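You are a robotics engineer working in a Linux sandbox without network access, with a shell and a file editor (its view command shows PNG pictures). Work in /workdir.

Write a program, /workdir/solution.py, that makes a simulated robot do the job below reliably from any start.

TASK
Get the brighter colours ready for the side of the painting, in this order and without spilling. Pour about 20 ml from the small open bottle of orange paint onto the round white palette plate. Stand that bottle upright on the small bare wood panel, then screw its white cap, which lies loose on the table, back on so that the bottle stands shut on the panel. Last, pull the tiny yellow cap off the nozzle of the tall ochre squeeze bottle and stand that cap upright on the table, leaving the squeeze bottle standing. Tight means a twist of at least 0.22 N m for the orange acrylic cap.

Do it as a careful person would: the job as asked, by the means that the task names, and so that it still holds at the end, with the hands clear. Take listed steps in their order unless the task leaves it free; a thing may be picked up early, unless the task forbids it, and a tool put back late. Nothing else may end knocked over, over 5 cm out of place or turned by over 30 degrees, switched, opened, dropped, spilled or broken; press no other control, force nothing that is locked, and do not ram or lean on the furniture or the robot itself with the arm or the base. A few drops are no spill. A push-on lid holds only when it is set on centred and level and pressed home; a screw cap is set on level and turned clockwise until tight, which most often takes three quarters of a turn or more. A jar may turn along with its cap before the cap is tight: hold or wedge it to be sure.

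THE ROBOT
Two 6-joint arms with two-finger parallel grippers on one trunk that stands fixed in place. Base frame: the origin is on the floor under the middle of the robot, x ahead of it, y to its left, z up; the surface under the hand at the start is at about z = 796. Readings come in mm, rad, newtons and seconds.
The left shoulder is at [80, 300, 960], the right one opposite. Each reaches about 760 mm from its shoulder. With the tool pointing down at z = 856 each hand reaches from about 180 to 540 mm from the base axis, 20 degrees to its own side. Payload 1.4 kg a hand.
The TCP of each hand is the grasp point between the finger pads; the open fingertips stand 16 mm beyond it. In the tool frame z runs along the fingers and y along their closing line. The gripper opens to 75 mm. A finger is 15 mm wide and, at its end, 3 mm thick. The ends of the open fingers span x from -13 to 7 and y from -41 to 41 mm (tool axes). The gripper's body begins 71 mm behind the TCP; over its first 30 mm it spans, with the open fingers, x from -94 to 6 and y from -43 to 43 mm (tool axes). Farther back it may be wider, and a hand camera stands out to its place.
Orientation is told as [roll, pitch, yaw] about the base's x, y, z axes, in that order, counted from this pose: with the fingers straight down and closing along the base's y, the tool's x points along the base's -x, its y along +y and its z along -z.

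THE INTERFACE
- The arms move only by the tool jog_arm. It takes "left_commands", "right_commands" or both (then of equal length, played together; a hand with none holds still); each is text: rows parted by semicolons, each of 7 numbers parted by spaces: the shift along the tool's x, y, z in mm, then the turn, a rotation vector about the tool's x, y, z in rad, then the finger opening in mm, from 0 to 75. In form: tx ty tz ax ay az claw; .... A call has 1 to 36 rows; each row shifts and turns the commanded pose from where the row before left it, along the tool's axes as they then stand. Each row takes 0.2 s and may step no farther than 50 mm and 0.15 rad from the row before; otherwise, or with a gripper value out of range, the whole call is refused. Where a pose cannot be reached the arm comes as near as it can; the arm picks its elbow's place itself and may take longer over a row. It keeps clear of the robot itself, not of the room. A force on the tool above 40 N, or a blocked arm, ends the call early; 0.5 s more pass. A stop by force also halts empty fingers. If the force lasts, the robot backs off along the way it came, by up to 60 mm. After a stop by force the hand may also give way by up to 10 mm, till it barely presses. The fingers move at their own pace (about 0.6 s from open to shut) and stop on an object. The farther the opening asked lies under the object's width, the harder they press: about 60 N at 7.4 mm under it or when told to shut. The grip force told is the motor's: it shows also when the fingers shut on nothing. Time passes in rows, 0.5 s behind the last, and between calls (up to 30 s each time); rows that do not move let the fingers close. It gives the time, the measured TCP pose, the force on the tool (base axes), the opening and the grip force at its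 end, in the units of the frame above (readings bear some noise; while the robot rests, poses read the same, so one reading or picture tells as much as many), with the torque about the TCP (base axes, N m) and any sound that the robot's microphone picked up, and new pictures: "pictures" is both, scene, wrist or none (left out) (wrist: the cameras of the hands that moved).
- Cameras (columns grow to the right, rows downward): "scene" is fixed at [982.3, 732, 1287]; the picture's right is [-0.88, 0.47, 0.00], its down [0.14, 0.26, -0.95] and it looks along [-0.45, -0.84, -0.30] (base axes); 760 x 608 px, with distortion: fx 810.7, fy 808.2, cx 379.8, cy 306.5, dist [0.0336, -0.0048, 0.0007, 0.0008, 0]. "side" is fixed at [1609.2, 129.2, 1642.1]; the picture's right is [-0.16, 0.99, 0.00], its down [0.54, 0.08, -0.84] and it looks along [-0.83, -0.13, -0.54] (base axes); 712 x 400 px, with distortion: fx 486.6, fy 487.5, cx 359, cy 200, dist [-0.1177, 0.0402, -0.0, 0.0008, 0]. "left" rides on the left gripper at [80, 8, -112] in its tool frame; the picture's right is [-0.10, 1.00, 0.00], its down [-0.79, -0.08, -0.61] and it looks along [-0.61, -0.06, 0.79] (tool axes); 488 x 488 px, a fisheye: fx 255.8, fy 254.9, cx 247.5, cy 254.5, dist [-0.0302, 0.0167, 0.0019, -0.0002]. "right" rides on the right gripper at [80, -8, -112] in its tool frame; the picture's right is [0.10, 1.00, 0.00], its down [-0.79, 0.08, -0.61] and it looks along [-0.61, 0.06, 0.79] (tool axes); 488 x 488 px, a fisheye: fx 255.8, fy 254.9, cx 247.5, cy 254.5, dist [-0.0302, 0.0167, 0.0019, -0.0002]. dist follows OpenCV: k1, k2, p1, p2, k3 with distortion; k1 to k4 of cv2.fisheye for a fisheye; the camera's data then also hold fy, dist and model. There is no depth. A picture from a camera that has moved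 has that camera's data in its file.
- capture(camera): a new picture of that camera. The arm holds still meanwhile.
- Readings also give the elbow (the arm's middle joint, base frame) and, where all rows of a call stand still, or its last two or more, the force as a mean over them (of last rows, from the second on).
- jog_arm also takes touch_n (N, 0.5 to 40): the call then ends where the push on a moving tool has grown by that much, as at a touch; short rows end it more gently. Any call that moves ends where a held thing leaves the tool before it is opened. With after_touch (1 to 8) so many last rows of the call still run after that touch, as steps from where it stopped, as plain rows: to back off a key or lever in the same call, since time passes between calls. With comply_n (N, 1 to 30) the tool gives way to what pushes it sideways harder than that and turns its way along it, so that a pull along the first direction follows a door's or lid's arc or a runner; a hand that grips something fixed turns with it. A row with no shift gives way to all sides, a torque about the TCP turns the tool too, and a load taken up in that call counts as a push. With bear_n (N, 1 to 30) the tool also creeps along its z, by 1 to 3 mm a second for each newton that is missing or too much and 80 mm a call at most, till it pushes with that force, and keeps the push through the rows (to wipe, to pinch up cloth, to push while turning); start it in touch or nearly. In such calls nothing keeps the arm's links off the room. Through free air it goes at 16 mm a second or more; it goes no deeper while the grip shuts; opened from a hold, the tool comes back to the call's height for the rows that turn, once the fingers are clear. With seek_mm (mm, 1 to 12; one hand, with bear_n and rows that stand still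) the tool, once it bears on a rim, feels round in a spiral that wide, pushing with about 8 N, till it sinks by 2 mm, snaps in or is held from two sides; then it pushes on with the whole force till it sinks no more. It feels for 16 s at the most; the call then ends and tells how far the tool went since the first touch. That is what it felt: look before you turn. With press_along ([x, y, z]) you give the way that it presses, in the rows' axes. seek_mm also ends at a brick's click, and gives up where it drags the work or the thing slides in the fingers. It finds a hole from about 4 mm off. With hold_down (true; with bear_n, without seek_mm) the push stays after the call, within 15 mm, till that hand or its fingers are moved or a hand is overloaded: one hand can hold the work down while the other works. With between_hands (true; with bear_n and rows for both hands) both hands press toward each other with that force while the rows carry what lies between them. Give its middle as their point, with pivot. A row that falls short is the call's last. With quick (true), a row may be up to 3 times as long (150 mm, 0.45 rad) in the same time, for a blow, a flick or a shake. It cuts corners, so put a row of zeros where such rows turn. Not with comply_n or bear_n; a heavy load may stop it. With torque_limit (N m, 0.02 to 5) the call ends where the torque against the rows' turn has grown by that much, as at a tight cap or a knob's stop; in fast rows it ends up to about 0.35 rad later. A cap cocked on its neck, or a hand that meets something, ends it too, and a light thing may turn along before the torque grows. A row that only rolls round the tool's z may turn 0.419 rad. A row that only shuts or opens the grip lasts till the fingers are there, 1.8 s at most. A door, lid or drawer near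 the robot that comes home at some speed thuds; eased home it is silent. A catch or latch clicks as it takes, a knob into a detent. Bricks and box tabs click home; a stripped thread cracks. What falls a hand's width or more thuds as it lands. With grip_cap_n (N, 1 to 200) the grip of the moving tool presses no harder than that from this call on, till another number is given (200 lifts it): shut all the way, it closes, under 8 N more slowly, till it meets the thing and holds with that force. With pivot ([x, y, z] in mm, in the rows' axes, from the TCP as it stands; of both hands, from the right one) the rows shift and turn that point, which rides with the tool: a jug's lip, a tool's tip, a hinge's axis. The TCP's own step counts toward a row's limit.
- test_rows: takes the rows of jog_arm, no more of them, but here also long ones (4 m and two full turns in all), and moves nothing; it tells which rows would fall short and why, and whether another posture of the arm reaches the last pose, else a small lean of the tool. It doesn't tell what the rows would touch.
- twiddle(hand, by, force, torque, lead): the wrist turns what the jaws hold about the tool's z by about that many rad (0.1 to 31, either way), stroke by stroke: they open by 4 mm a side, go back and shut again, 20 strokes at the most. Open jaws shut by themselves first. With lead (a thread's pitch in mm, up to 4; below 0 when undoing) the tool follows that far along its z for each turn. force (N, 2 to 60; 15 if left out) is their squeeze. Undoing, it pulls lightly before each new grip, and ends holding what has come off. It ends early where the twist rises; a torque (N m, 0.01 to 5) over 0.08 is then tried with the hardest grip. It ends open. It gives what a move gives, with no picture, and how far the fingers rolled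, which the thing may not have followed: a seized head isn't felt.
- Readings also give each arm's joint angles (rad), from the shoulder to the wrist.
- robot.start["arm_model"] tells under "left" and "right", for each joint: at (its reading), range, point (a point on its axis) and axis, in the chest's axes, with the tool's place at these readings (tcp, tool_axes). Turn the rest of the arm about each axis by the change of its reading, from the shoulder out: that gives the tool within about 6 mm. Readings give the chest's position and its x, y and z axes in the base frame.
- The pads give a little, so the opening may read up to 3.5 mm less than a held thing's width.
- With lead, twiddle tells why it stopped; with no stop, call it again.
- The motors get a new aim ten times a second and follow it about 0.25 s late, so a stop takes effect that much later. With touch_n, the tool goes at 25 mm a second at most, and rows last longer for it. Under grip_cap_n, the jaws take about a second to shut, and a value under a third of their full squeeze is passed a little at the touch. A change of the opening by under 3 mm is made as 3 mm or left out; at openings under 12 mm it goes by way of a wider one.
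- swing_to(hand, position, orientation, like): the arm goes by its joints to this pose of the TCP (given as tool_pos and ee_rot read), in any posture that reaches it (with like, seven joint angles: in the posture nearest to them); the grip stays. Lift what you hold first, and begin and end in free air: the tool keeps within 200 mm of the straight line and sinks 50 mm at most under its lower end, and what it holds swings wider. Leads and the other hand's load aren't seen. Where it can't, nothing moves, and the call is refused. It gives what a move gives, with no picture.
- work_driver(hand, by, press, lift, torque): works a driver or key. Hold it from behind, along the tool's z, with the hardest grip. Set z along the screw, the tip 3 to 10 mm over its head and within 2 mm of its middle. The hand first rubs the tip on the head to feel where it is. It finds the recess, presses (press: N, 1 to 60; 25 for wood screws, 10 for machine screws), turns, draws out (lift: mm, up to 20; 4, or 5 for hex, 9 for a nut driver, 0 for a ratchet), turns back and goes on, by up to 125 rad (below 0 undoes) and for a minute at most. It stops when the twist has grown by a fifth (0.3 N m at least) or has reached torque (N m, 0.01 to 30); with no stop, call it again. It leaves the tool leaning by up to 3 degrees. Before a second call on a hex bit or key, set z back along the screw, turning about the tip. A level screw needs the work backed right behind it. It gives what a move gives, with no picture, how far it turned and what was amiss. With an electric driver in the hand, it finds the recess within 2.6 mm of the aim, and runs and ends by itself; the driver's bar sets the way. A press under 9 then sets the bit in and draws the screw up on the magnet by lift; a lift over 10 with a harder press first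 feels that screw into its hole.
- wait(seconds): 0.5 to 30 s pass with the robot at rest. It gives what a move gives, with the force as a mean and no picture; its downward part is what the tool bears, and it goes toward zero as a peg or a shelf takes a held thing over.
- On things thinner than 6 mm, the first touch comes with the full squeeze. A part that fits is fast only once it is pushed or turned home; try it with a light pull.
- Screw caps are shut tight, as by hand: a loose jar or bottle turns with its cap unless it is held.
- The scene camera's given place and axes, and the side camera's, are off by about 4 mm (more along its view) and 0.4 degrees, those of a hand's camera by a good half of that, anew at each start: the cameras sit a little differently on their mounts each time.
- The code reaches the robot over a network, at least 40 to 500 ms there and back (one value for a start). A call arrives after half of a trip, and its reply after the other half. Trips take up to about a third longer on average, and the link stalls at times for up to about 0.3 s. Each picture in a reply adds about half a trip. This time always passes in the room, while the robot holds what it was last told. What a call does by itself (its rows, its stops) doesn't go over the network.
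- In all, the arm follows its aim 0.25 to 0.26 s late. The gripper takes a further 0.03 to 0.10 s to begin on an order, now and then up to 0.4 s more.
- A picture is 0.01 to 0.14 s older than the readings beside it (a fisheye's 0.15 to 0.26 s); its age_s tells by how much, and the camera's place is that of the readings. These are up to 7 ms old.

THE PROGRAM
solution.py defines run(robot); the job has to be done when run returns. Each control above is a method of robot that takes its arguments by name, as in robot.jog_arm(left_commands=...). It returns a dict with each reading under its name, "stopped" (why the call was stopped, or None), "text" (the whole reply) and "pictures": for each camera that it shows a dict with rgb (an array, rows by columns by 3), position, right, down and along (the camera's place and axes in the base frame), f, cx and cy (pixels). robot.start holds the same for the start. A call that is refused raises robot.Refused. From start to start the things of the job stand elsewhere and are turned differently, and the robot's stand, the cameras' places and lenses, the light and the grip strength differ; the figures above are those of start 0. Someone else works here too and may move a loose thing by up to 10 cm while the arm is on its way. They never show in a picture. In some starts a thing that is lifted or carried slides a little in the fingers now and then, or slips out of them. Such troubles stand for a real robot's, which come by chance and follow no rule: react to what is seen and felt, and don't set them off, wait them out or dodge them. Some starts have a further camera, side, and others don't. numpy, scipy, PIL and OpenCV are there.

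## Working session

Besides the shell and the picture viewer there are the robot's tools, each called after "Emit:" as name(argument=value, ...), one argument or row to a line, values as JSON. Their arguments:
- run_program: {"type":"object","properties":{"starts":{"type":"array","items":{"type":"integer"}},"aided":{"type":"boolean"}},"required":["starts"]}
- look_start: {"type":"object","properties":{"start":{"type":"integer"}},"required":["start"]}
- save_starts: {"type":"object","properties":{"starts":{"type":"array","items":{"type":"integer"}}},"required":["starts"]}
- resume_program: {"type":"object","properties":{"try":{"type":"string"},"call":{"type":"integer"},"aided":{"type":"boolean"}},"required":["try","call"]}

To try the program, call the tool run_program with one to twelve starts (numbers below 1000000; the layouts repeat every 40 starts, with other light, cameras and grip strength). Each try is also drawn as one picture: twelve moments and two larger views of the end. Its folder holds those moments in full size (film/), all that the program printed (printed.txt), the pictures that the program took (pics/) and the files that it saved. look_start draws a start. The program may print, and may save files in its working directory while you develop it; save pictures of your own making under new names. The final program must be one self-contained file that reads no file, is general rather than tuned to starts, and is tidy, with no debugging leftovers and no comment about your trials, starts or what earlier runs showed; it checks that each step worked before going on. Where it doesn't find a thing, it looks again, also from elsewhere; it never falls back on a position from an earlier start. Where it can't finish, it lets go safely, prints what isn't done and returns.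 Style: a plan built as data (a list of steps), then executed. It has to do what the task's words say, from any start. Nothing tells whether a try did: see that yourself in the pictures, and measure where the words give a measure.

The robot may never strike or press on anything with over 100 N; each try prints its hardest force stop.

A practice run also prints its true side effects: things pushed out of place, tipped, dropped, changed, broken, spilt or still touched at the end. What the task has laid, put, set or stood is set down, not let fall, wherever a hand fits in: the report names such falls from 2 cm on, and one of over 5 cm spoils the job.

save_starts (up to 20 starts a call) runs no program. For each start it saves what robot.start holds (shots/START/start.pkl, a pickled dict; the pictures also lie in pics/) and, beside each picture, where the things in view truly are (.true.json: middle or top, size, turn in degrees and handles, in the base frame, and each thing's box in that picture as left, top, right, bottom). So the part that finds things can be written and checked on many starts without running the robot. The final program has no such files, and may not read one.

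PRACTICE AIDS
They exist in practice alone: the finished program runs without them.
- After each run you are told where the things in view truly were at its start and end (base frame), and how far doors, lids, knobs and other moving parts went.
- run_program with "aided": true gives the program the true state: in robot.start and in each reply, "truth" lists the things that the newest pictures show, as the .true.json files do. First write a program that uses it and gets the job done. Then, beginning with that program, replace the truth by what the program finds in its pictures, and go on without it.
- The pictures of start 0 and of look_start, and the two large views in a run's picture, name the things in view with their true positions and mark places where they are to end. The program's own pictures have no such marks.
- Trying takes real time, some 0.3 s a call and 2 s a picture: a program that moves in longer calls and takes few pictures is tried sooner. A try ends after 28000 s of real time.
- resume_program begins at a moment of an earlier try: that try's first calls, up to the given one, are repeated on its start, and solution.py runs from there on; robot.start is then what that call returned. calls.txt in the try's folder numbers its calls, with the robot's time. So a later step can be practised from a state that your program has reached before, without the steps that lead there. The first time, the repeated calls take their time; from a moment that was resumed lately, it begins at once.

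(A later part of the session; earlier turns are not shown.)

Emit:
run_program(
  starts=[575,576,577,578,579,580,581,582,583,584,585,586],
)

```text
start 575: the program ran to its end; ended at 313 s after 212 calls; force stops 0; side effects: none; picture: runs/045_start575/film.png
truly, at the start (base frame, mm): orange acrylic bottle middle [401.0, -27.0, 871.0], turned 109.0 degrees; palette plate middle [800.0, -202.0, 816.0], turned -90.0 degrees; bare wood panel middle [524.0, -226.0, 804.0], turned -178.0 degrees; yellow paint squeeze bottle middle [586.0, -398.0, 903.0], turned -97.0 degrees; green flat brush middle [452.0, 357.0, 810.0], turned 28.0 degrees; orange acrylic cap middle [500.0, -360.0, 808.0], turned -90.0 degrees; nozzle cap middle [586.0, -398.0, 1005.0], turned -97.0 degrees; black pencil middle [605.0, 488.0, 804.0], turned 4.0 degrees; red tube plug middle [546.0, 546.0, 810.0], turned 12.0 degrees; gesso jar lid middle [488.0, 588.0, 829.0], turned -90.0 degrees; gesso jar middle [488.0, 588.0, 816.0], turned -90.0 degrees; taped painting middle [670.0, 158.0, 802.0], turned -92.0 degrees; paper towel roll middle [691.0, -413.0, 939.0], turned -90.0 degrees; clear brush guard middle [617.0, 532.0, 806.0], turned 13.0 degrees; roll's loose sheet middle [689.0, -448.0, 940.0], its own corners [[732.0, -407.0, 801.0], [636.0, -438.0, 800.0], [627.0, -429.0, 1076.0], [726.0, -396.0, 1078.0]], 7% lying open; brown pointed brush middle [623.0, 564.0, 808.0], turned -168.0 degrees
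truly, at the end (base frame, mm): orange acrylic bottle middle [508.0, -206.0, 875.0], turned -15.0 degrees; palette plate middle [800.0, -202.0, 816.0], turned -90.0 degrees; bare wood panel middle [525.0, -225.0, 804.0], turned -178.0 degrees; yellow paint squeeze bottle middle [585.0, -398.0, 903.0], turned -96.0 degrees; green flat brush middle [452.0, 357.0, 810.0], turned 28.0 degrees; orange acrylic cap middle [508.0, -206.0, 937.0], turned 85.0 degrees; nozzle cap middle [507.0, -362.0, 805.0], turned -106.0 degrees; black pencil middle [605.0, 488.0, 804.0], turned 4.0 degrees; red tube plug middle [546.0, 546.0, 810.0], turned 12.0 degrees; gesso jar lid middle [488.0, 588.0, 829.0], turned -90.0 degrees; gesso jar middle [488.0, 588.0, 816.0], turned -90.0 degrees; taped painting middle [670.0, 158.0, 802.0], turned -92.0 degrees; clear brush guard middle [617.0, 532.0, 806.0], turned 13.0 degrees; paper towel roll middle [691.0, -413.0, 939.0], turned -90.0 degrees; roll's loose sheet middle [689.0, -448.0, 940.0], its own corners [[732.0, -407.0, 801.0], [636.0, -438.0, 800.0], [627.0, -429.0, 1076.0], [726.0, -396.0, 1078.0]], 7% lying open; brown pointed brush middle [623.0, 564.0, 808.0], turned -168.0 degrees
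truly, parts that move: pail's wire loop turns from 0 (shut) to 85 (open) degrees: -0 at the start, -0 to -0 on the way, -0 at the end
About 20 ml of paint lie on the plate.
The white cap is tight: it stood a twist of 0.66 N m.
All done.

start 576: the program ran to its end; ended at 318 s after 195 calls; force stops 0; side effects: none; picture: runs/045_start576/film.png
truly, at the start (base frame, mm): orange acrylic bottle middle [416.0, -27.0, 871.0], turned -84.0 degrees; palette plate middle [800.0, -152.0, 816.0], turned -90.0 degrees; bare wood panel middle [490.0, -185.0, 804.0], turned 0.0 degrees; yellow paint squeeze bottle middle [610.0, -263.0, 903.0], turned -157.0 degrees; orange acrylic cap middle [500.0, -310.0, 808.0], turned -90.0 degrees; green flat brush middle [452.0, 407.0, 810.0], turned 28.0 degrees; nozzle cap middle [610.0, -263.0, 1005.0], turned -157.0 degrees; taped painting middle [670.0, 208.0, 802.0], turned -92.0 degrees; paper towel roll middle [691.0, -363.0, 939.0], turned -90.0 degrees; roll's loose sheet middle [689.0, -398.0, 940.0], its own corners [[732.0, -357.0, 801.0], [636.0, -388.0, 800.0], [627.0, -379.0, 1076.0], [726.0, -346.0, 1078.0]], 7% lying open; black pencil middle [605.0, 538.0, 804.0], turned 4.0 degrees; red tube plug middle [546.0, 596.0, 810.0], turned 12.0 degrees; gesso jar lid middle [488.0, 638.0, 829.0], turned -90.0 degrees; gesso jar middle [488.0, 638.0, 816.0], turned -90.0 degrees; clear brush guard middle [617.0, 582.0, 806.0], turned 13.0 degrees; brown pointed brush middle [623.0, 614.0, 808.0], turned -168.0 degrees
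truly, at the end (base frame, mm): orange acrylic bottle middle [495.0, -183.0, 875.0], turned 163.0 degrees; palette plate middle [800.0, -152.0, 816.0], turned -90.0 degrees; bare wood panel middle [491.0, -185.0, 804.0], turned 0.0 degrees; yellow paint squeeze bottle middle [610.0, -263.0, 903.0], turned -157.0 degrees; orange acrylic cap middle [495.0, -183.0, 937.0], turned 26.0 degrees; green flat brush middle [452.0, 407.0, 810.0], turned 28.0 degrees; nozzle cap middle [500.0, -312.0, 805.0], turned -103.0 degrees; taped painting middle [670.0, 208.0, 802.0], turned -92.0 degrees; paper towel roll middle [691.0, -363.0, 939.0], turned -90.0 degrees; roll's loose sheet middle [689.0, -398.0, 940.0], its own corners [[732.0, -357.0, 801.0], [636.0, -388.0, 800.0], [627.0, -379.0, 1076.0], [726.0, -346.0, 1078.0]], 7% lying open; black pencil middle [605.0, 538.0, 804.0], turned 4.0 degrees; red tube plug middle [546.0, 596.0, 810.0], turned 12.0 degrees; gesso jar lid middle [488.0, 638.0, 829.0], turned -90.0 degrees; gesso jar middle [488.0, 638.0, 816.0], turned -90.0 degrees; clear brush guard middle [617.0, 582.0, 806.0], turned 13.0 degrees; brown pointed brush middle [623.0, 614.0, 808.0], turned -168.0 degrees
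truly, parts that move: pail's wire loop turns from 0 (shut) to 85 (open) degrees: -0 at the start, -0 to -0 on the way, -0 at the end
About 18 ml of paint lie on the plate.
The white cap is tight: it stood a twist of 0.58 N m.
All done.

start 577: the program ran to its end; ended at 400 s after 213 calls; force stops 0; side effects: none; picture: runs/045_start577/film.png
truly, at the start (base frame, mm): orange acrylic bottle middle [520.0, -20.0, 871.0], turned -90.0 degrees; palette plate middle [800.0, -152.0, 816.0], turned -90.0 degrees; bare wood panel middle [490.0, -185.0, 804.0], turned 0.0 degrees; yellow paint squeeze bottle middle [612.0, -232.0, 903.0], turned -83.0 degrees; orange acrylic cap middle [500.0, -310.0, 808.0], turned -90.0 degrees; green flat brush middle [452.0, 407.0, 810.0], turned 28.0 degrees; nozzle cap middle [612.0, -232.0, 1005.0], turned -83.0 degrees; taped painting middle [670.0, 208.0, 802.0], turned -92.0 degrees; paper towel roll middle [691.0, -363.0, 939.0], turned -90.0 degrees; roll's loose sheet middle [689.0, -398.0, 940.0], its own corners [[732.0, -357.0, 801.0], [636.0, -388.0, 800.0], [627.0, -379.0, 1076.0], [726.0, -346.0, 1078.0]], 7% lying open; black pencil middle [605.0, 538.0, 804.0], turned 4.0 degrees; red tube plug middle [546.0, 596.0, 810.0], turned 12.0 degrees; gesso jar lid middle [488.0, 638.0, 829.0], turned -90.0 degrees; gesso jar middle [488.0, 638.0, 816.0], turned -90.0 degrees; clear brush guard middle [617.0, 582.0, 806.0], turned 13.0 degrees; brown pointed brush middle [623.0, 614.0, 808.0], turned -168.0 degrees
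truly, at the end (base frame, mm): orange acrylic bottle middle [496.0, -187.0, 875.0], turned -176.0 degrees; palette plate middle [800.0, -152.0, 816.0], turned -90.0 degrees; bare wood panel middle [491.0, -185.0, 804.0], turned 0.0 degrees; yellow paint squeeze bottle middle [612.0, -232.0, 903.0], turned -82.0 degrees; orange acrylic cap middle [496.0, -187.0, 937.0], turned -1.0 degrees; green flat brush middle [452.0, 407.0, 810.0], turned 28.0 degrees; nozzle cap middle [502.0, -310.0, 805.0], turned -22.0 degrees; taped painting middle [670.0, 208.0, 802.0], turned -92.0 degrees; paper towel roll middle [691.0, -363.0, 939.0], turned -90.0 degrees; black pencil middle [605.0, 538.0, 804.0], turned 4.0 degrees; roll's loose sheet middle [689.0, -398.0, 940.0], its own corners [[732.0, -357.0, 801.0], [636.0, -388.0, 800.0], [627.0, -379.0, 1076.0], [726.0, -346.0, 1078.0]], 7% lying open; red tube plug middle [546.0, 596.0, 810.0], turned 12.0 degrees; gesso jar lid middle [488.0, 638.0, 829.0], turned -90.0 degrees; gesso jar middle [488.0, 638.0, 816.0], turned -90.0 degrees; clear brush guard middle [617.0, 582.0, 806.0], turned 13.0 degrees; brown pointed brush middle [623.0, 614.0, 808.0], turned -168.0 degrees
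truly, parts that move: pail's wire loop turns from 0 (shut) to 85 (open) degrees: -0 at the start, -0 to -0 on the way, -0 at the end
About 20 ml of paint lie on the plate.
The white cap is tight: it stood a twist of 0.70 N m.
All done.

start 578: the program ran to its end; ended at 312 s after 210 calls; force stops 0; side effects: none; picture: runs/045_start578/film.png
truly, at the start (base frame, mm): orange acrylic bottle middle [520.0, -20.0, 871.0], turned -90.0 degrees; palette plate middle [800.0, -152.0, 816.0], turned -90.0 degrees; bare wood panel middle [473.0, -186.0, 804.0], turned 5.0 degrees; yellow paint squeeze bottle middle [573.0, -352.0, 903.0], turned -174.0 degrees; orange acrylic cap middle [500.0, -310.0, 808.0], turned -90.0 degrees; green flat brush middle [452.0, 407.0, 810.0], turned 28.0 degrees; nozzle cap middle [573.0, -352.0, 1005.0], turned -174.0 degrees; taped painting middle [670.0, 208.0, 802.0], turned -92.0 degrees; paper towel roll middle [691.0, -363.0, 939.0], turned -90.0 degrees; roll's loose sheet middle [689.0, -398.0, 940.0], its own corners [[732.0, -357.0, 801.0], [636.0, -388.0, 800.0], [627.0, -379.0, 1076.0], [726.0, -346.0, 1078.0]], 7% lying open; black pencil middle [605.0, 538.0, 804.0], turned 4.0 degrees; red tube plug middle [546.0, 596.0, 810.0], turned 12.0 degrees; gesso jar lid middle [488.0, 638.0, 829.0], turned -90.0 degrees; gesso jar middle [488.0, 638.0, 816.0], turned -90.0 degrees; clear brush guard middle [617.0, 582.0, 806.0], turned 13.0 degrees; brown pointed brush middle [623.0, 614.0, 808.0], turned -168.0 degrees
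truly, at the end (base frame, mm): orange acrylic bottle middle [482.0, -181.0, 875.0], turned -91.0 degrees; palette plate middle [800.0, -152.0, 816.0], turned -90.0 degrees; bare wood panel middle [474.0, -186.0, 804.0], turned 5.0 degrees; yellow paint squeeze bottle middle [573.0, -352.0, 903.0], turned -173.0 degrees; orange acrylic cap middle [482.0, -181.0, 937.0], turned 95.0 degrees; green flat brush middle [452.0, 407.0, 810.0], turned 28.0 degrees; nozzle cap middle [503.0, -312.0, 805.0], turned 162.0 degrees; taped painting middle [670.0, 208.0, 802.0], turned -92.0 degrees; paper towel roll middle [691.0, -363.0, 939.0], turned -90.0 degrees; roll's loose sheet middle [689.0, -398.0, 940.0], its own corners [[732.0, -357.0, 801.0], [636.0, -388.0, 800.0], [627.0, -379.0, 1076.0], [726.0, -346.0, 1078.0]], 7% lying open; black pencil middle [605.0, 538.0, 804.0], turned 4.0 degrees; red tube plug middle [546.0, 596.0, 810.0], turned 12.0 degrees; clear brush guard middle [617.0, 582.0, 806.0], turned 13.0 degrees; brown pointed brush middle [623.0, 614.0, 808.0], turned -168.0 degrees; clear brush tube middle [621.0, 613.0, 810.0], turned 12.0 degrees; pink eraser middle [575.0, 654.0, 806.0], turned -76.0 degrees
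truly, parts that move: pail's wire loop turns from 0 (shut) to 85 (open) degrees: -0 at the start, -0 to -0 on the way, -0 at the end
About 19 ml of paint lie on the plate.
The white cap is tight: it stood a twist of 0.63 N m.
All done.

start 579: the program ran to its end; ended at 411 s after 206 calls; force stops 0; side effects: none; picture: runs/045_start579/film.png
truly, at the start (base frame, mm): orange acrylic bottle middle [413.0, 2.0, 871.0], turned 176.0 degrees; palette plate middle [800.0, -152.0, 816.0], turned -90.0 degrees; bare wood panel middle [504.0, -188.0, 804.0], turned 99.0 degrees; yellow paint squeeze bottle middle [655.0, -262.0, 903.0], turned -90.0 degrees; orange acrylic cap middle [500.0, -310.0, 808.0], turned -90.0 degrees; green flat brush middle [452.0, 407.0, 810.0], turned 28.0 degrees; nozzle cap middle [655.0, -262.0, 1005.0], turned -90.0 degrees; taped painting middle [670.0, 208.0, 802.0], turned -92.0 degrees; paper towel roll middle [691.0, -363.0, 939.0], turned -90.0 degrees; roll's loose sheet middle [689.0, -398.0, 940.0], its own corners [[732.0, -357.0, 801.0], [636.0, -388.0, 800.0], [627.0, -379.0, 1076.0], [726.0, -346.0, 1078.0]], 7% lying open; black pencil middle [605.0, 538.0, 804.0], turned 4.0 degrees; red tube plug middle [546.0, 596.0, 810.0], turned 12.0 degrees; gesso jar lid middle [488.0, 638.0, 829.0], turned -90.0 degrees; gesso jar middle [488.0, 638.0, 816.0], turned -90.0 degrees; clear brush guard middle [617.0, 582.0, 806.0], turned 13.0 degrees; brown pointed brush middle [623.0, 614.0, 808.0], turned -168.0 degrees
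truly, at the end (base frame, mm): orange acrylic bottle middle [511.0, -190.0, 875.0], turned 72.0 degrees; palette plate middle [800.0, -152.0, 816.0], turned -90.0 degrees; bare wood panel middle [505.0, -188.0, 804.0], turned 99.0 degrees; yellow paint squeeze bottle middle [655.0, -262.0, 903.0], turned -90.0 degrees; orange acrylic cap middle [511.0, -190.0, 937.0], turned 8.0 degrees; green flat brush middle [452.0, 407.0, 810.0], turned 28.0 degrees; nozzle cap middle [501.0, -315.0, 805.0], turned 0.0 degrees; taped painting middle [670.0, 208.0, 802.0], turned -92.0 degrees; paper towel roll middle [691.0, -363.0, 939.0], turned -90.0 degrees; roll's loose sheet middle [689.0, -398.0, 940.0], its own corners [[732.0, -357.0, 801.0], [636.0, -388.0, 800.0], [627.0, -379.0, 1076.0], [726.0, -346.0, 1078.0]], 7% lying open; black pencil middle [605.0, 538.0, 804.0], turned 4.0 degrees; red tube plug middle [546.0, 596.0, 810.0], turned 12.0 degrees; gesso jar lid middle [488.0, 638.0, 829.0], turned -90.0 degrees; gesso jar middle [488.0, 638.0, 816.0], turned -90.0 degrees; clear brush guard middle [617.0, 582.0, 806.0], turned 13.0 degrees; brown pointed brush middle [623.0, 614.0, 808.0], turned -168.0 degrees
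truly, parts that move: pail's wire loop turns from 0 (shut) to 85 (open) degrees: -0 at the start, -0 to -0 on the way, -0 at the end
About 21 ml of paint lie on the plate.
The white cap is tight: it stood a twist of 0.66 N m.
All done.

start 580: the program ran to its end; ended at 353 s after 232 calls; force stops 0; side effects: none; picture: runs/045_start580/film.png
truly, at the start (base frame, mm): orange acrylic bottle middle [415.0, -23.0, 871.0], turned -53.0 degrees; palette plate middle [800.0, -202.0, 816.0], turned -90.0 degrees; bare wood panel middle [490.0, -235.0, 804.0], turned 0.0 degrees; yellow paint squeeze bottle middle [574.0, -417.0, 903.0], turned 114.0 degrees; green flat brush middle [452.0, 357.0, 810.0], turned 28.0 degrees; orange acrylic cap middle [500.0, -360.0, 808.0], turned -90.0 degrees; nozzle cap middle [574.0, -417.0, 1005.0], turned 114.0 degrees; black pencil middle [605.0, 488.0, 804.0], turned 4.0 degrees; red tube plug middle [546.0, 546.0, 810.0], turned 12.0 degrees; gesso jar lid middle [488.0, 588.0, 829.0], turned -90.0 degrees; gesso jar middle [488.0, 588.0, 816.0], turned -90.0 degrees; taped painting middle [670.0, 158.0, 802.0], turned -92.0 degrees; paper towel roll middle [691.0, -413.0, 939.0], turned -90.0 degrees; clear brush guard middle [617.0, 532.0, 806.0], turned 13.0 degrees; roll's loose sheet middle [689.0, -448.0, 940.0], its own corners [[732.0, -407.0, 801.0], [636.0, -438.0, 800.0], [627.0, -429.0, 1076.0], [726.0, -396.0, 1078.0]], 7% lying open; brown pointed brush middle [623.0, 564.0, 808.0], turned -168.0 degrees
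truly, at the end (base frame, mm): orange acrylic bottle middle [492.0, -209.0, 875.0], turned -85.0 degrees; palette plate middle [800.0, -203.0, 816.0], turned -90.0 degrees; bare wood panel middle [490.0, -235.0, 804.0], turned 0.0 degrees; yellow paint squeeze bottle middle [573.0, -417.0, 903.0], turned 115.0 degrees; orange acrylic cap middle [492.0, -209.0, 937.0], turned 92.0 degrees; green flat brush middle [452.0, 357.0, 810.0], turned 28.0 degrees; nozzle cap middle [505.0, -362.0, 805.0], turned 80.0 degrees; black pencil middle [605.0, 488.0, 804.0], turned 4.0 degrees; red tube plug middle [546.0, 546.0, 810.0], turned 12.0 degrees; taped painting middle [670.0, 158.0, 802.0], turned -92.0 degrees; paper towel roll middle [691.0, -413.0, 939.0], turned -90.0 degrees; clear brush guard middle [617.0, 532.0, 806.0], turned 13.0 degrees; roll's loose sheet middle [689.0, -448.0, 940.0], its own corners [[732.0, -407.0, 801.0], [636.0, -438.0, 800.0], [627.0, -429.0, 1076.0], [726.0, -396.0, 1078.0]], 7% lying open; brown pointed brush middle [623.0, 564.0, 808.0], turned -168.0 degrees; clear brush tube middle [621.0, 563.0, 810.0], turned 12.0 degrees; pink eraser middle [575.0, 604.0, 806.0], turned -76.0 degrees
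truly, parts that move: pail's wire loop turns from 0 (shut) to 85 (open) degrees: -0 at the start, -0 to -0 on the way, -0 at the end
About 20 ml of paint lie on the plate.
The white cap is tight: it stood a twist of 0.85 N m.
All done.

start 581: the program ran to its end; ended at 335 s after 187 calls; force stops 0; side effects: none; picture: runs/045_start581/film.png
truly, at the start (base frame, mm): orange acrylic bottle middle [470.0, -20.0, 871.0], turned -90.0 degrees; palette plate middle [750.0, -152.0, 816.0], turned -90.0 degrees; bare wood panel middle [459.0, -174.0, 804.0], turned 83.0 degrees; yellow paint squeeze bottle middle [557.0, -304.0, 903.0], turned 90.0 degrees; orange acrylic cap middle [450.0, -310.0, 808.0], turned -90.0 degrees; green flat brush middle [402.0, 407.0, 810.0], turned 28.0 degrees; nozzle cap middle [557.0, -304.0, 1005.0], turned 90.0 degrees; taped painting middle [620.0, 208.0, 802.0], turned -92.0 degrees; paper towel roll middle [641.0, -363.0, 939.0], turned -90.0 degrees; roll's loose sheet middle [639.0, -398.0, 940.0], its own corners [[682.0, -357.0, 801.0], [586.0, -388.0, 800.0], [577.0, -379.0, 1076.0], [676.0, -346.0, 1078.0]], 7% lying open; black pencil middle [555.0, 538.0, 804.0], turned 4.0 degrees; red tube plug middle [496.0, 596.0, 810.0], turned 12.0 degrees; clear brush guard middle [567.0, 582.0, 806.0], turned 13.0 degrees; gesso jar lid middle [438.0, 638.0, 829.0], turned -90.0 degrees; gesso jar middle [438.0, 638.0, 816.0], turned -90.0 degrees; brown pointed brush middle [573.0, 614.0, 808.0], turned -168.0 degrees
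truly, at the end (base frame, mm): orange acrylic bottle middle [466.0, -175.0, 875.0], turned 156.0 degrees; palette plate middle [750.0, -152.0, 816.0], turned -90.0 degrees; bare wood panel middle [459.0, -174.0, 804.0], turned 83.0 degrees; yellow paint squeeze bottle middle [557.0, -304.0, 903.0], turned 90.0 degrees; orange acrylic cap middle [466.0, -175.0, 937.0], turned 71.0 degrees; green flat brush middle [402.0, 407.0, 810.0], turned 28.0 degrees; paper towel roll middle [641.0, -363.0, 939.0], turned -90.0 degrees; nozzle cap middle [455.0, -310.0, 805.0], turned 125.0 degrees; roll's loose sheet middle [639.0, -398.0, 940.0], its own corners [[682.0, -357.0, 801.0], [586.0, -388.0, 800.0], [577.0, -379.0, 1076.0], [676.0, -346.0, 1078.0]], 7% lying open; taped painting middle [620.0, 208.0, 802.0], turned -92.0 degrees; black pencil middle [555.0, 538.0, 804.0], turned 4.0 degrees; red tube plug middle [496.0, 596.0, 810.0], turned 12.0 degrees; gesso jar lid middle [438.0, 638.0, 829.0], turned -90.0 degrees; clear brush guard middle [567.0, 582.0, 806.0], turned 13.0 degrees; gesso jar middle [438.0, 638.0, 816.0], turned -90.0 degrees; brown pointed brush middle [573.0, 614.0, 808.0], turned -168.0 degrees
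truly, parts that move: pail's wire loop turns from 0 (shut) to 85 (open) degrees: -0 at the start, -0 to -0 on the way, -0 at the end; teal spray bottle trigger turns from 0 (shut) to 18 (open) degrees: -0 at the start, -0 to -0 on the way, -0 at the end
About 19 ml of paint lie on the plate.
The white cap is tight: it stood a twist of 0.57 N m.
All done.

start 582: the program ran to its end; ended at 367 s after 219 calls; force stops 0; side effects: none; picture: runs/045_start582/film.png
truly, at the start (base frame, mm): orange acrylic bottle middle [386.0, -44.0, 871.0], turned 159.0 degrees; palette plate middle [800.0, -202.0, 816.0], turned -90.0 degrees; bare wood panel middle [516.0, -241.0, 804.0], turned -168.0 degrees; yellow paint squeeze bottle middle [587.0, -408.0, 903.0], turned 166.0 degrees; green flat brush middle [452.0, 357.0, 810.0], turned 28.0 degrees; orange acrylic cap middle [500.0, -360.0, 808.0], turned -90.0 degrees; nozzle cap middle [587.0, -408.0, 1005.0], turned 166.0 degrees; black pencil middle [605.0, 488.0, 804.0], turned 4.0 degrees; red tube plug middle [546.0, 546.0, 810.0], turned 12.0 degrees; gesso jar lid middle [488.0, 588.0, 829.0], turned -90.0 degrees; gesso jar middle [488.0, 588.0, 816.0], turned -90.0 degrees; paper towel roll middle [691.0, -413.0, 939.0], turned -90.0 degrees; taped painting middle [670.0, 158.0, 802.0], turned -92.0 degrees; clear brush guard middle [617.0, 532.0, 806.0], turned 13.0 degrees; roll's loose sheet middle [689.0, -448.0, 940.0], its own corners [[732.0, -407.0, 801.0], [636.0, -438.0, 800.0], [627.0, -429.0, 1076.0], [726.0, -396.0, 1078.0]], 7% lying open; brown pointed brush middle [623.0, 564.0, 808.0], turned -168.0 degrees
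truly, at the end (base frame, mm): orange acrylic bottle middle [506.0, -225.0, 875.0], turned 117.0 degrees; palette plate middle [800.0, -202.0, 816.0], turned -90.0 degrees; bare wood panel middle [517.0, -241.0, 804.0], turned -168.0 degrees; yellow paint squeeze bottle middle [586.0, -408.0, 903.0], turned 167.0 degrees; green flat brush middle [452.0, 357.0, 810.0], turned 28.0 degrees; orange acrylic cap middle [506.0, -225.0, 937.0], turned 87.0 degrees; nozzle cap middle [505.0, -362.0, 805.0], turned 157.0 degrees; black pencil middle [605.0, 488.0, 804.0], turned 4.0 degrees; red tube plug middle [546.0, 546.0, 810.0], turned 12.0 degrees; taped painting middle [670.0, 158.0, 802.0], turned -92.0 degrees; paper towel roll middle [691.0, -413.0, 939.0], turned -90.0 degrees; clear brush guard middle [617.0, 532.0, 806.0], turned 13.0 degrees; roll's loose sheet middle [689.0, -448.0, 940.0], its own corners [[732.0, -407.0, 801.0], [636.0, -438.0, 800.0], [627.0, -429.0, 1076.0], [726.0, -396.0, 1078.0]], 7% lying open; brown pointed brush middle [623.0, 564.0, 808.0], turned -168.0 degrees; clear brush tube middle [621.0, 563.0, 810.0], turned 12.0 degrees; pink eraser middle [575.0, 604.0, 806.0], turned -76.0 degrees
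truly, parts that move: pail's wire loop turns from 0 (shut) to 85 (open) degrees: -0 at the start, -0 to -0 on the way, -0 at the end
About 19 ml of paint lie on the plate.
The white cap is tight: it stood a twist of 0.59 N m.
All done.

start 583: the program ran to its end; ended at 363 s after 225 calls; force stops 0; side effects: none; picture: runs/045_start583/film.png
truly, at the start (base frame, mm): orange acrylic bottle middle [401.0, -36.0, 871.0], turned -76.0 degrees; palette plate middle [800.0, -152.0, 816.0], turned -90.0 degrees; bare wood panel middle [490.0, -185.0, 804.0], turned 0.0 degrees; yellow paint squeeze bottle middle [575.0, -368.0, 903.0], turned -94.0 degrees; orange acrylic cap middle [500.0, -310.0, 808.0], turned -90.0 degrees; green flat brush middle [452.0, 407.0, 810.0], turned 28.0 degrees; nozzle cap middle [575.0, -368.0, 1005.0], turned -94.0 degrees; taped painting middle [670.0, 208.0, 802.0], turned -92.0 degrees; paper towel roll middle [691.0, -363.0, 939.0], turned -90.0 degrees; roll's loose sheet middle [689.0, -398.0, 940.0], its own corners [[732.0, -357.0, 801.0], [636.0, -388.0, 800.0], [627.0, -379.0, 1076.0], [726.0, -346.0, 1078.0]], 7% lying open; black pencil middle [605.0, 538.0, 804.0], turned 4.0 degrees; red tube plug middle [546.0, 596.0, 810.0], turned 12.0 degrees; gesso jar lid middle [488.0, 638.0, 829.0], turned -90.0 degrees; gesso jar middle [488.0, 638.0, 816.0], turned -90.0 degrees; clear brush guard middle [617.0, 582.0, 806.0], turned 13.0 degrees; brown pointed brush middle [623.0, 614.0, 808.0], turned -168.0 degrees
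truly, at the end (base frame, mm): orange acrylic bottle middle [494.0, -185.0, 875.0], turned 162.0 degrees; palette plate middle [800.0, -152.0, 816.0], turned -90.0 degrees; bare wood panel middle [490.0, -185.0, 804.0], turned 0.0 degrees; yellow paint squeeze bottle middle [575.0, -368.0, 903.0], turned -93.0 degrees; orange acrylic cap middle [494.0, -185.0, 937.0], turned 76.0 degrees; green flat brush middle [452.0, 407.0, 810.0], turned 28.0 degrees; nozzle cap middle [502.0, -311.0, 805.0], turned -98.0 degrees; taped painting middle [670.0, 208.0, 802.0], turned -92.0 degrees; paper towel roll middle [691.0, -363.0, 939.0], turned -90.0 degrees; roll's loose sheet middle [689.0, -398.0, 940.0], its own corners [[732.0, -357.0, 801.0], [636.0, -388.0, 800.0], [627.0, -379.0, 1076.0], [726.0, -346.0, 1078.0]], 7% lying open; black pencil middle [605.0, 538.0, 804.0], turned 4.0 degrees; red tube plug middle [546.0, 596.0, 810.0], turned 12.0 degrees; clear brush guard middle [617.0, 582.0, 806.0], turned 13.0 degrees; brown pointed brush middle [623.0, 614.0, 808.0], turned -168.0 degrees; clear brush tube middle [621.0, 613.0, 810.0], turned 12.0 degrees; pink eraser middle [575.0, 654.0, 806.0], turned -76.0 degrees
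truly, parts that move: pail's wire loop turns from 0 (shut) to 85 (open) degrees: -0 at the start, -0 to -0 on the way, -0 at the end
About 19 ml of paint lie on the plate.
The white cap is tight: it stood a twist of 0.68 N m.
All done.

start 584: the program ran to its end; ended at 399 s after 223 calls; force stops 0; side effects: none; picture: runs/045_start584/film.png
truly, at the start (base frame, mm): orange acrylic bottle middle [730.0, -95.0, 871.0], turned 59.0 degrees; palette plate middle [598.0, -500.0, 816.0], turned -180.0 degrees; bare wood panel middle [550.0, -218.0, 804.0], turned 13.0 degrees; yellow paint squeeze bottle middle [488.0, -355.0, 903.0], turned 180.0 degrees; orange acrylic cap middle [440.0, -200.0, 808.0], turned -180.0 degrees; paper towel roll middle [387.0, -391.0, 939.0], turned 180.0 degrees; roll's loose sheet middle [352.0, -388.0, 940.0], its own corners [[393.0, -432.0, 801.0], [362.0, -335.0, 800.0], [371.0, -327.0, 1076.0], [404.0, -426.0, 1078.0]], 7% lying open; nozzle cap middle [488.0, -355.0, 1005.0], turned 180.0 degrees; black flat brush middle [349.0, -522.0, 902.0], turned -3.0 degrees; wide wash brush middle [345.0, -545.0, 901.0], turned -10.0 degrees; water pail middle [402.0, -550.0, 856.0], turned 180.0 degrees; pail's wire loop middle [407.0, -645.0, 898.0], turned to -0.0 degrees (shut 0.0, open 85.0)
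truly, at the end (base frame, mm): orange acrylic bottle middle [550.0, -191.0, 875.0], turned -8.0 degrees; palette plate middle [598.0, -500.0, 816.0], turned -180.0 degrees; bare wood panel middle [550.0, -218.0, 804.0], turned 13.0 degrees; yellow paint squeeze bottle middle [487.0, -355.0, 903.0], turned 180.0 degrees; orange acrylic cap middle [550.0, -191.0, 937.0], turned -81.0 degrees; nozzle cap middle [443.0, -198.0, 805.0], turned -118.0 degrees; paper towel roll middle [387.0, -391.0, 939.0], turned 180.0 degrees; roll's loose sheet middle [352.0, -388.0, 940.0], its own corners [[393.0, -432.0, 801.0], [362.0, -335.0, 800.0], [371.0, -327.0, 1076.0], [404.0, -426.0, 1078.0]], 7% lying open; black flat brush middle [349.0, -522.0, 902.0], turned -3.0 degrees
truly, parts that move: pail's wire loop turns from 0 (shut) to 85 (open) degrees: -0 at the start, -0 to -0 on the way, -0 at the end; teal spray bottle trigger turns from 0 (shut) to 18 (open) degrees: -0 at the start, -0 to -0 on the way, -0 at the end
About 20 ml of paint lie on the plate.
The white cap is tight: it stood a twist of 0.72 N m.
All done.

start 585: the program ran to its end; ended at 331 s after 202 calls; force stops 0; side effects: none; picture: runs/045_start585/film.png
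truly, at the start (base frame, mm): orange acrylic bottle middle [470.0, -20.0, 871.0], turned -90.0 degrees; palette plate middle [750.0, -152.0, 816.0], turned -90.0 degrees; bare wood panel middle [440.0, -185.0, 804.0], turned 0.0 degrees; yellow paint squeeze bottle middle [569.0, -155.0, 903.0], turned -72.0 degrees; orange acrylic cap middle [450.0, -310.0, 808.0], turned -90.0 degrees; green flat brush middle [402.0, 407.0, 810.0], turned 28.0 degrees; taped painting middle [620.0, 208.0, 802.0], turned -92.0 degrees; nozzle cap middle [569.0, -155.0, 1005.0], turned -72.0 degrees; paper towel roll middle [641.0, -363.0, 939.0], turned -90.0 degrees; roll's loose sheet middle [639.0, -398.0, 940.0], its own corners [[682.0, -357.0, 801.0], [586.0, -388.0, 800.0], [577.0, -379.0, 1076.0], [676.0, -346.0, 1078.0]], 7% lying open; black pencil middle [555.0, 538.0, 804.0], turned 4.0 degrees; red tube plug middle [496.0, 596.0, 810.0], turned 12.0 degrees; clear brush guard middle [567.0, 582.0, 806.0], turned 13.0 degrees; gesso jar lid middle [438.0, 638.0, 829.0], turned -90.0 degrees; gesso jar middle [438.0, 638.0, 816.0], turned -90.0 degrees; brown pointed brush middle [573.0, 614.0, 808.0], turned -168.0 degrees
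truly, at the end (base frame, mm): orange acrylic bottle middle [438.0, -185.0, 875.0], turned -87.0 degrees; palette plate middle [750.0, -152.0, 816.0], turned -90.0 degrees; bare wood panel middle [440.0, -185.0, 804.0], turned 0.0 degrees; yellow paint squeeze bottle middle [569.0, -155.0, 903.0], turned -72.0 degrees; orange acrylic cap middle [438.0, -185.0, 937.0], turned -3.0 degrees; green flat brush middle [402.0, 407.0, 810.0], turned 28.0 degrees; nozzle cap middle [451.0, -309.0, 805.0], turned -28.0 degrees; taped painting middle [620.0, 208.0, 802.0], turned -92.0 degrees; paper towel roll middle [641.0, -363.0, 939.0], turned -90.0 degrees; roll's loose sheet middle [639.0, -398.0, 940.0], its own corners [[682.0, -357.0, 801.0], [586.0, -388.0, 800.0], [577.0, -379.0, 1076.0], [676.0, -346.0, 1078.0]], 7% lying open; black pencil middle [555.0, 538.0, 804.0], turned 4.0 degrees; red tube plug middle [496.0, 596.0, 810.0], turned 12.0 degrees; clear brush guard middle [567.0, 582.0, 806.0], turned 13.0 degrees; gesso jar lid middle [438.0, 638.0, 829.0], turned -90.0 degrees; gesso jar middle [438.0, 638.0, 816.0], turned -90.0 degrees; brown pointed brush middle [573.0, 614.0, 808.0], turned -168.0 degrees
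truly, parts that move: pail's wire loop turns from 0 (shut) to 85 (open) degrees: -0 at the start, -0 to -0 on the way, -0 at the end; teal spray bottle trigger turns from 0 (shut) to 18 (open) degrees: -0 at the start, -0 to -0 on the way, -0 at the end
About 19 ml of paint lie on the plate.
The white cap is tight: it stood a twist of 0.68 N m.
All done.

start 586: the program ran to its end; ended at 339 s after 200 calls; force stops 0; side effects: none; picture: runs/045_start586/film.png
truly, at the start (base frame, mm): orange acrylic bottle middle [369.0, -42.0, 871.0], turned -40.0 degrees; palette plate middle [750.0, -152.0, 816.0], turned -90.0 degrees; bare wood panel middle [451.0, -186.0, 804.0], turned 175.0 degrees; yellow paint squeeze bottle middle [580.0, -275.0, 903.0], turned -179.0 degrees; orange acrylic cap middle [450.0, -310.0, 808.0], turned -90.0 degrees; green flat brush middle [402.0, 407.0, 810.0], turned 28.0 degrees; nozzle cap middle [580.0, -275.0, 1005.0], turned -179.0 degrees; taped painting middle [620.0, 208.0, 802.0], turned -92.0 degrees; paper towel roll middle [641.0, -363.0, 939.0], turned -90.0 degrees; roll's loose sheet middle [639.0, -398.0, 940.0], its own corners [[682.0, -357.0, 801.0], [586.0, -388.0, 800.0], [577.0, -379.0, 1076.0], [676.0, -346.0, 1078.0]], 7% lying open; black pencil middle [555.0, 538.0, 804.0], turned 4.0 degrees; red tube plug middle [496.0, 596.0, 810.0], turned 12.0 degrees; clear brush guard middle [567.0, 582.0, 806.0], turned 13.0 degrees; gesso jar lid middle [438.0, 638.0, 829.0], turned -90.0 degrees; gesso jar middle [438.0, 638.0, 816.0], turned -90.0 degrees; brown pointed brush middle [573.0, 614.0, 808.0], turned -168.0 degrees
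truly, at the end (base frame, mm): orange acrylic bottle middle [455.0, -184.0, 875.0], turned -71.0 degrees; palette plate middle [750.0, -152.0, 816.0], turned -90.0 degrees; bare wood panel middle [451.0, -186.0, 804.0], turned 175.0 degrees; yellow paint squeeze bottle middle [580.0, -275.0, 903.0], turned -180.0 degrees; orange acrylic cap middle [455.0, -184.0, 937.0], turned 19.0 degrees; green flat brush middle [402.0, 407.0, 810.0], turned 28.0 degrees; nozzle cap middle [451.0, -312.0, 805.0], turned -105.0 degrees; taped painting middle [620.0, 208.0, 802.0], turned -92.0 degrees; paper towel roll middle [641.0, -363.0, 939.0], turned -90.0 degrees; roll's loose sheet middle [639.0, -398.0, 940.0], its own corners [[682.0, -357.0, 801.0], [586.0, -388.0, 800.0], [577.0, -379.0, 1076.0], [676.0, -346.0, 1078.0]], 7% lying open; black pencil middle [555.0, 538.0, 804.0], turned 4.0 degrees; red tube plug middle [496.0, 596.0, 810.0], turned 12.0 degrees; clear brush guard middle [567.0, 582.0, 806.0], turned 13.0 degrees; gesso jar lid middle [438.0, 638.0, 829.0], turned -90.0 degrees; gesso jar middle [438.0, 638.0, 816.0], turned -90.0 degrees; brown pointed brush middle [573.0, 614.0, 808.0], turned -168.0 degrees
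truly, parts that move: pail's wire loop turns from 0 (shut) to 85 (open) degrees: -0 at the start, -0 to -0 on the way, -0 at the end
About 19 ml of paint lie on the plate.
The white cap is tight: it stood a twist of 0.60 N m.
All done.
```

```bash
cd /workdir; cmp solution.py clean_045.py && cmp solution.py runs/045_start586/solution.py && echo "solution.py is the tested file"; python3 - <<'E'
from PIL import Image, ImageDraw
import glob
W=Image.new('RGB',(4*480,3*384))
for i,s in enumerate(range(575,587)):
    f=sorted(glob.glob(f'runs/045_start{s}/film/*.png'))[-1]
    im=Image.open(f).convert('RGB').resize((480,384)); ImageDraw.Draw(im).text((5,5),str(s),fill=(255,255,0))
    W.paste(im,(480*(i%4),384*(i//4)))
W.save('/tmp/ends045.png')
E
```

```text
solution.py is the tested file
```

View /tmp/ends045.png

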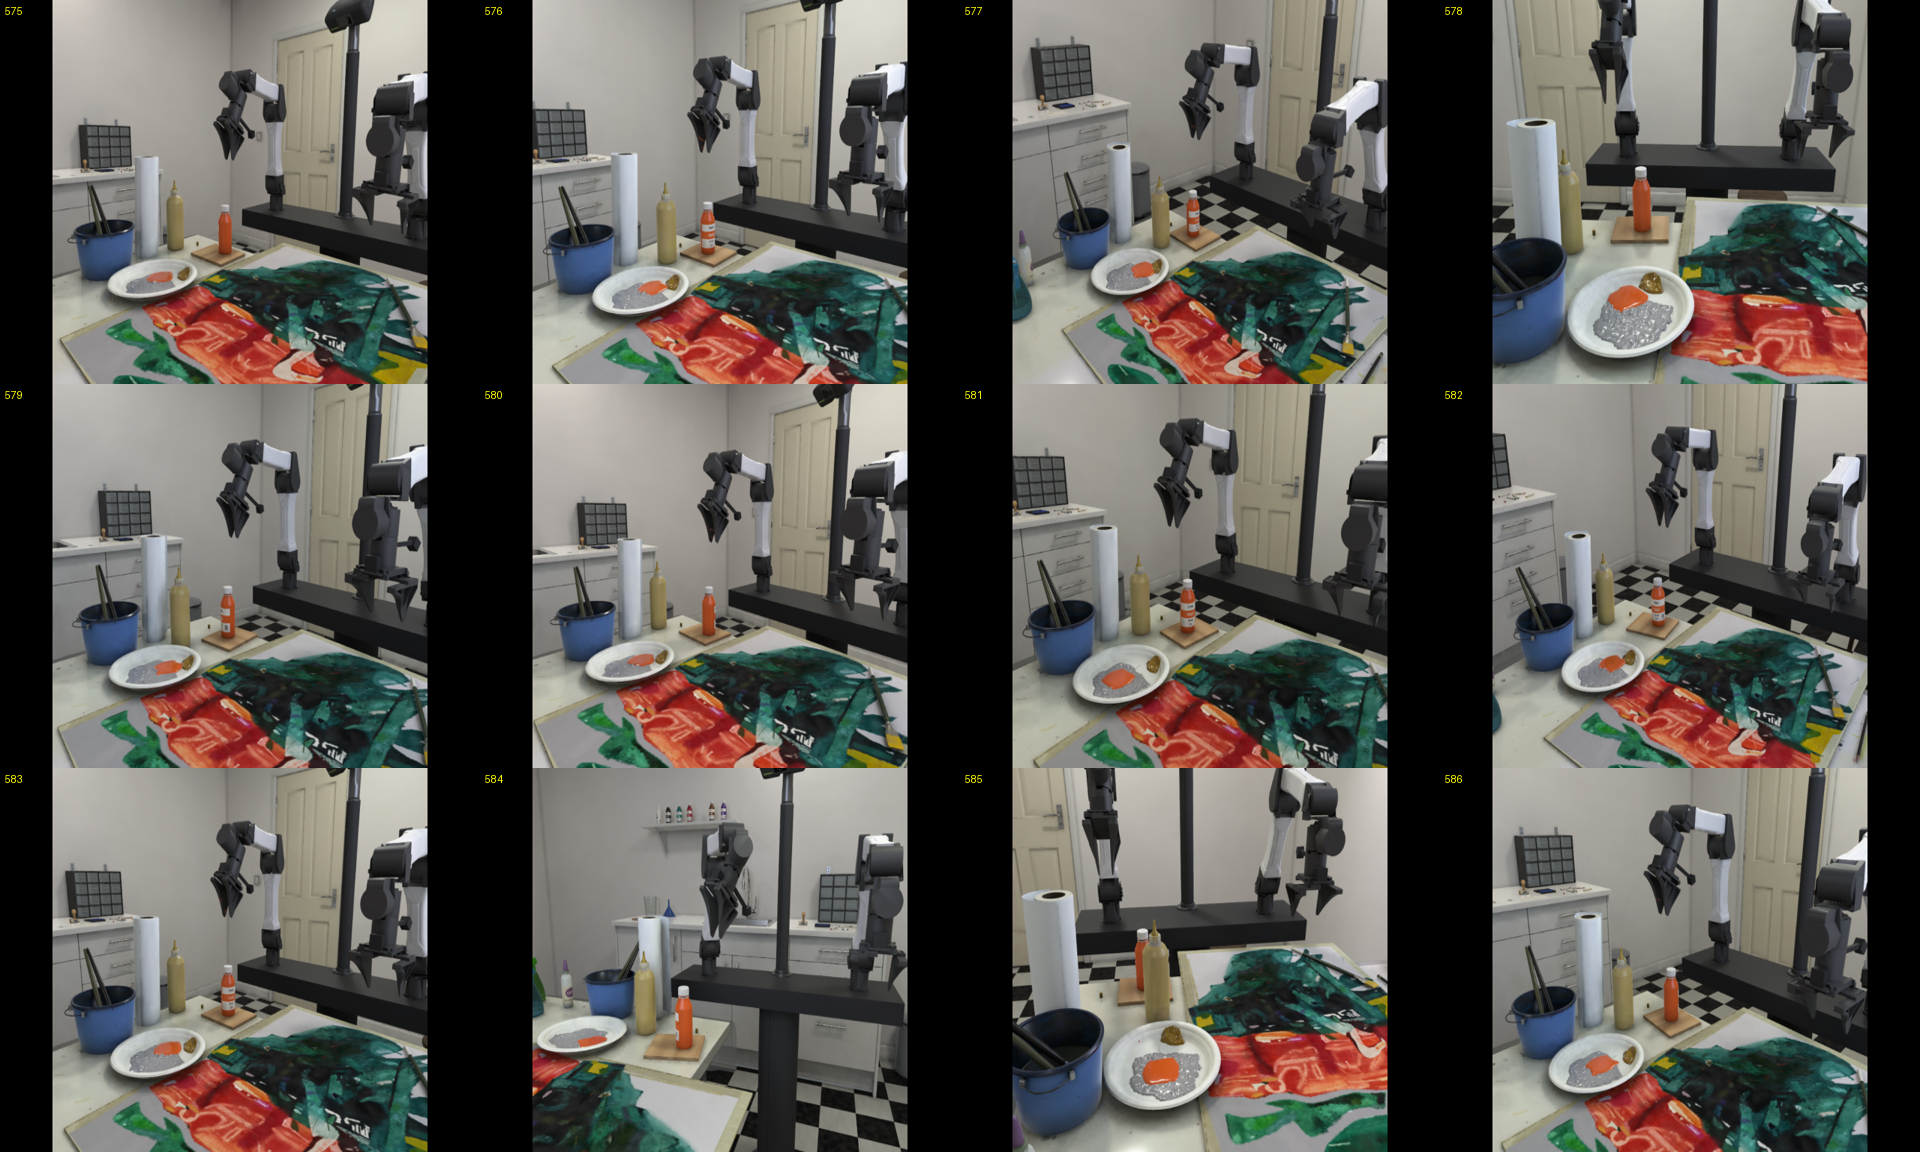

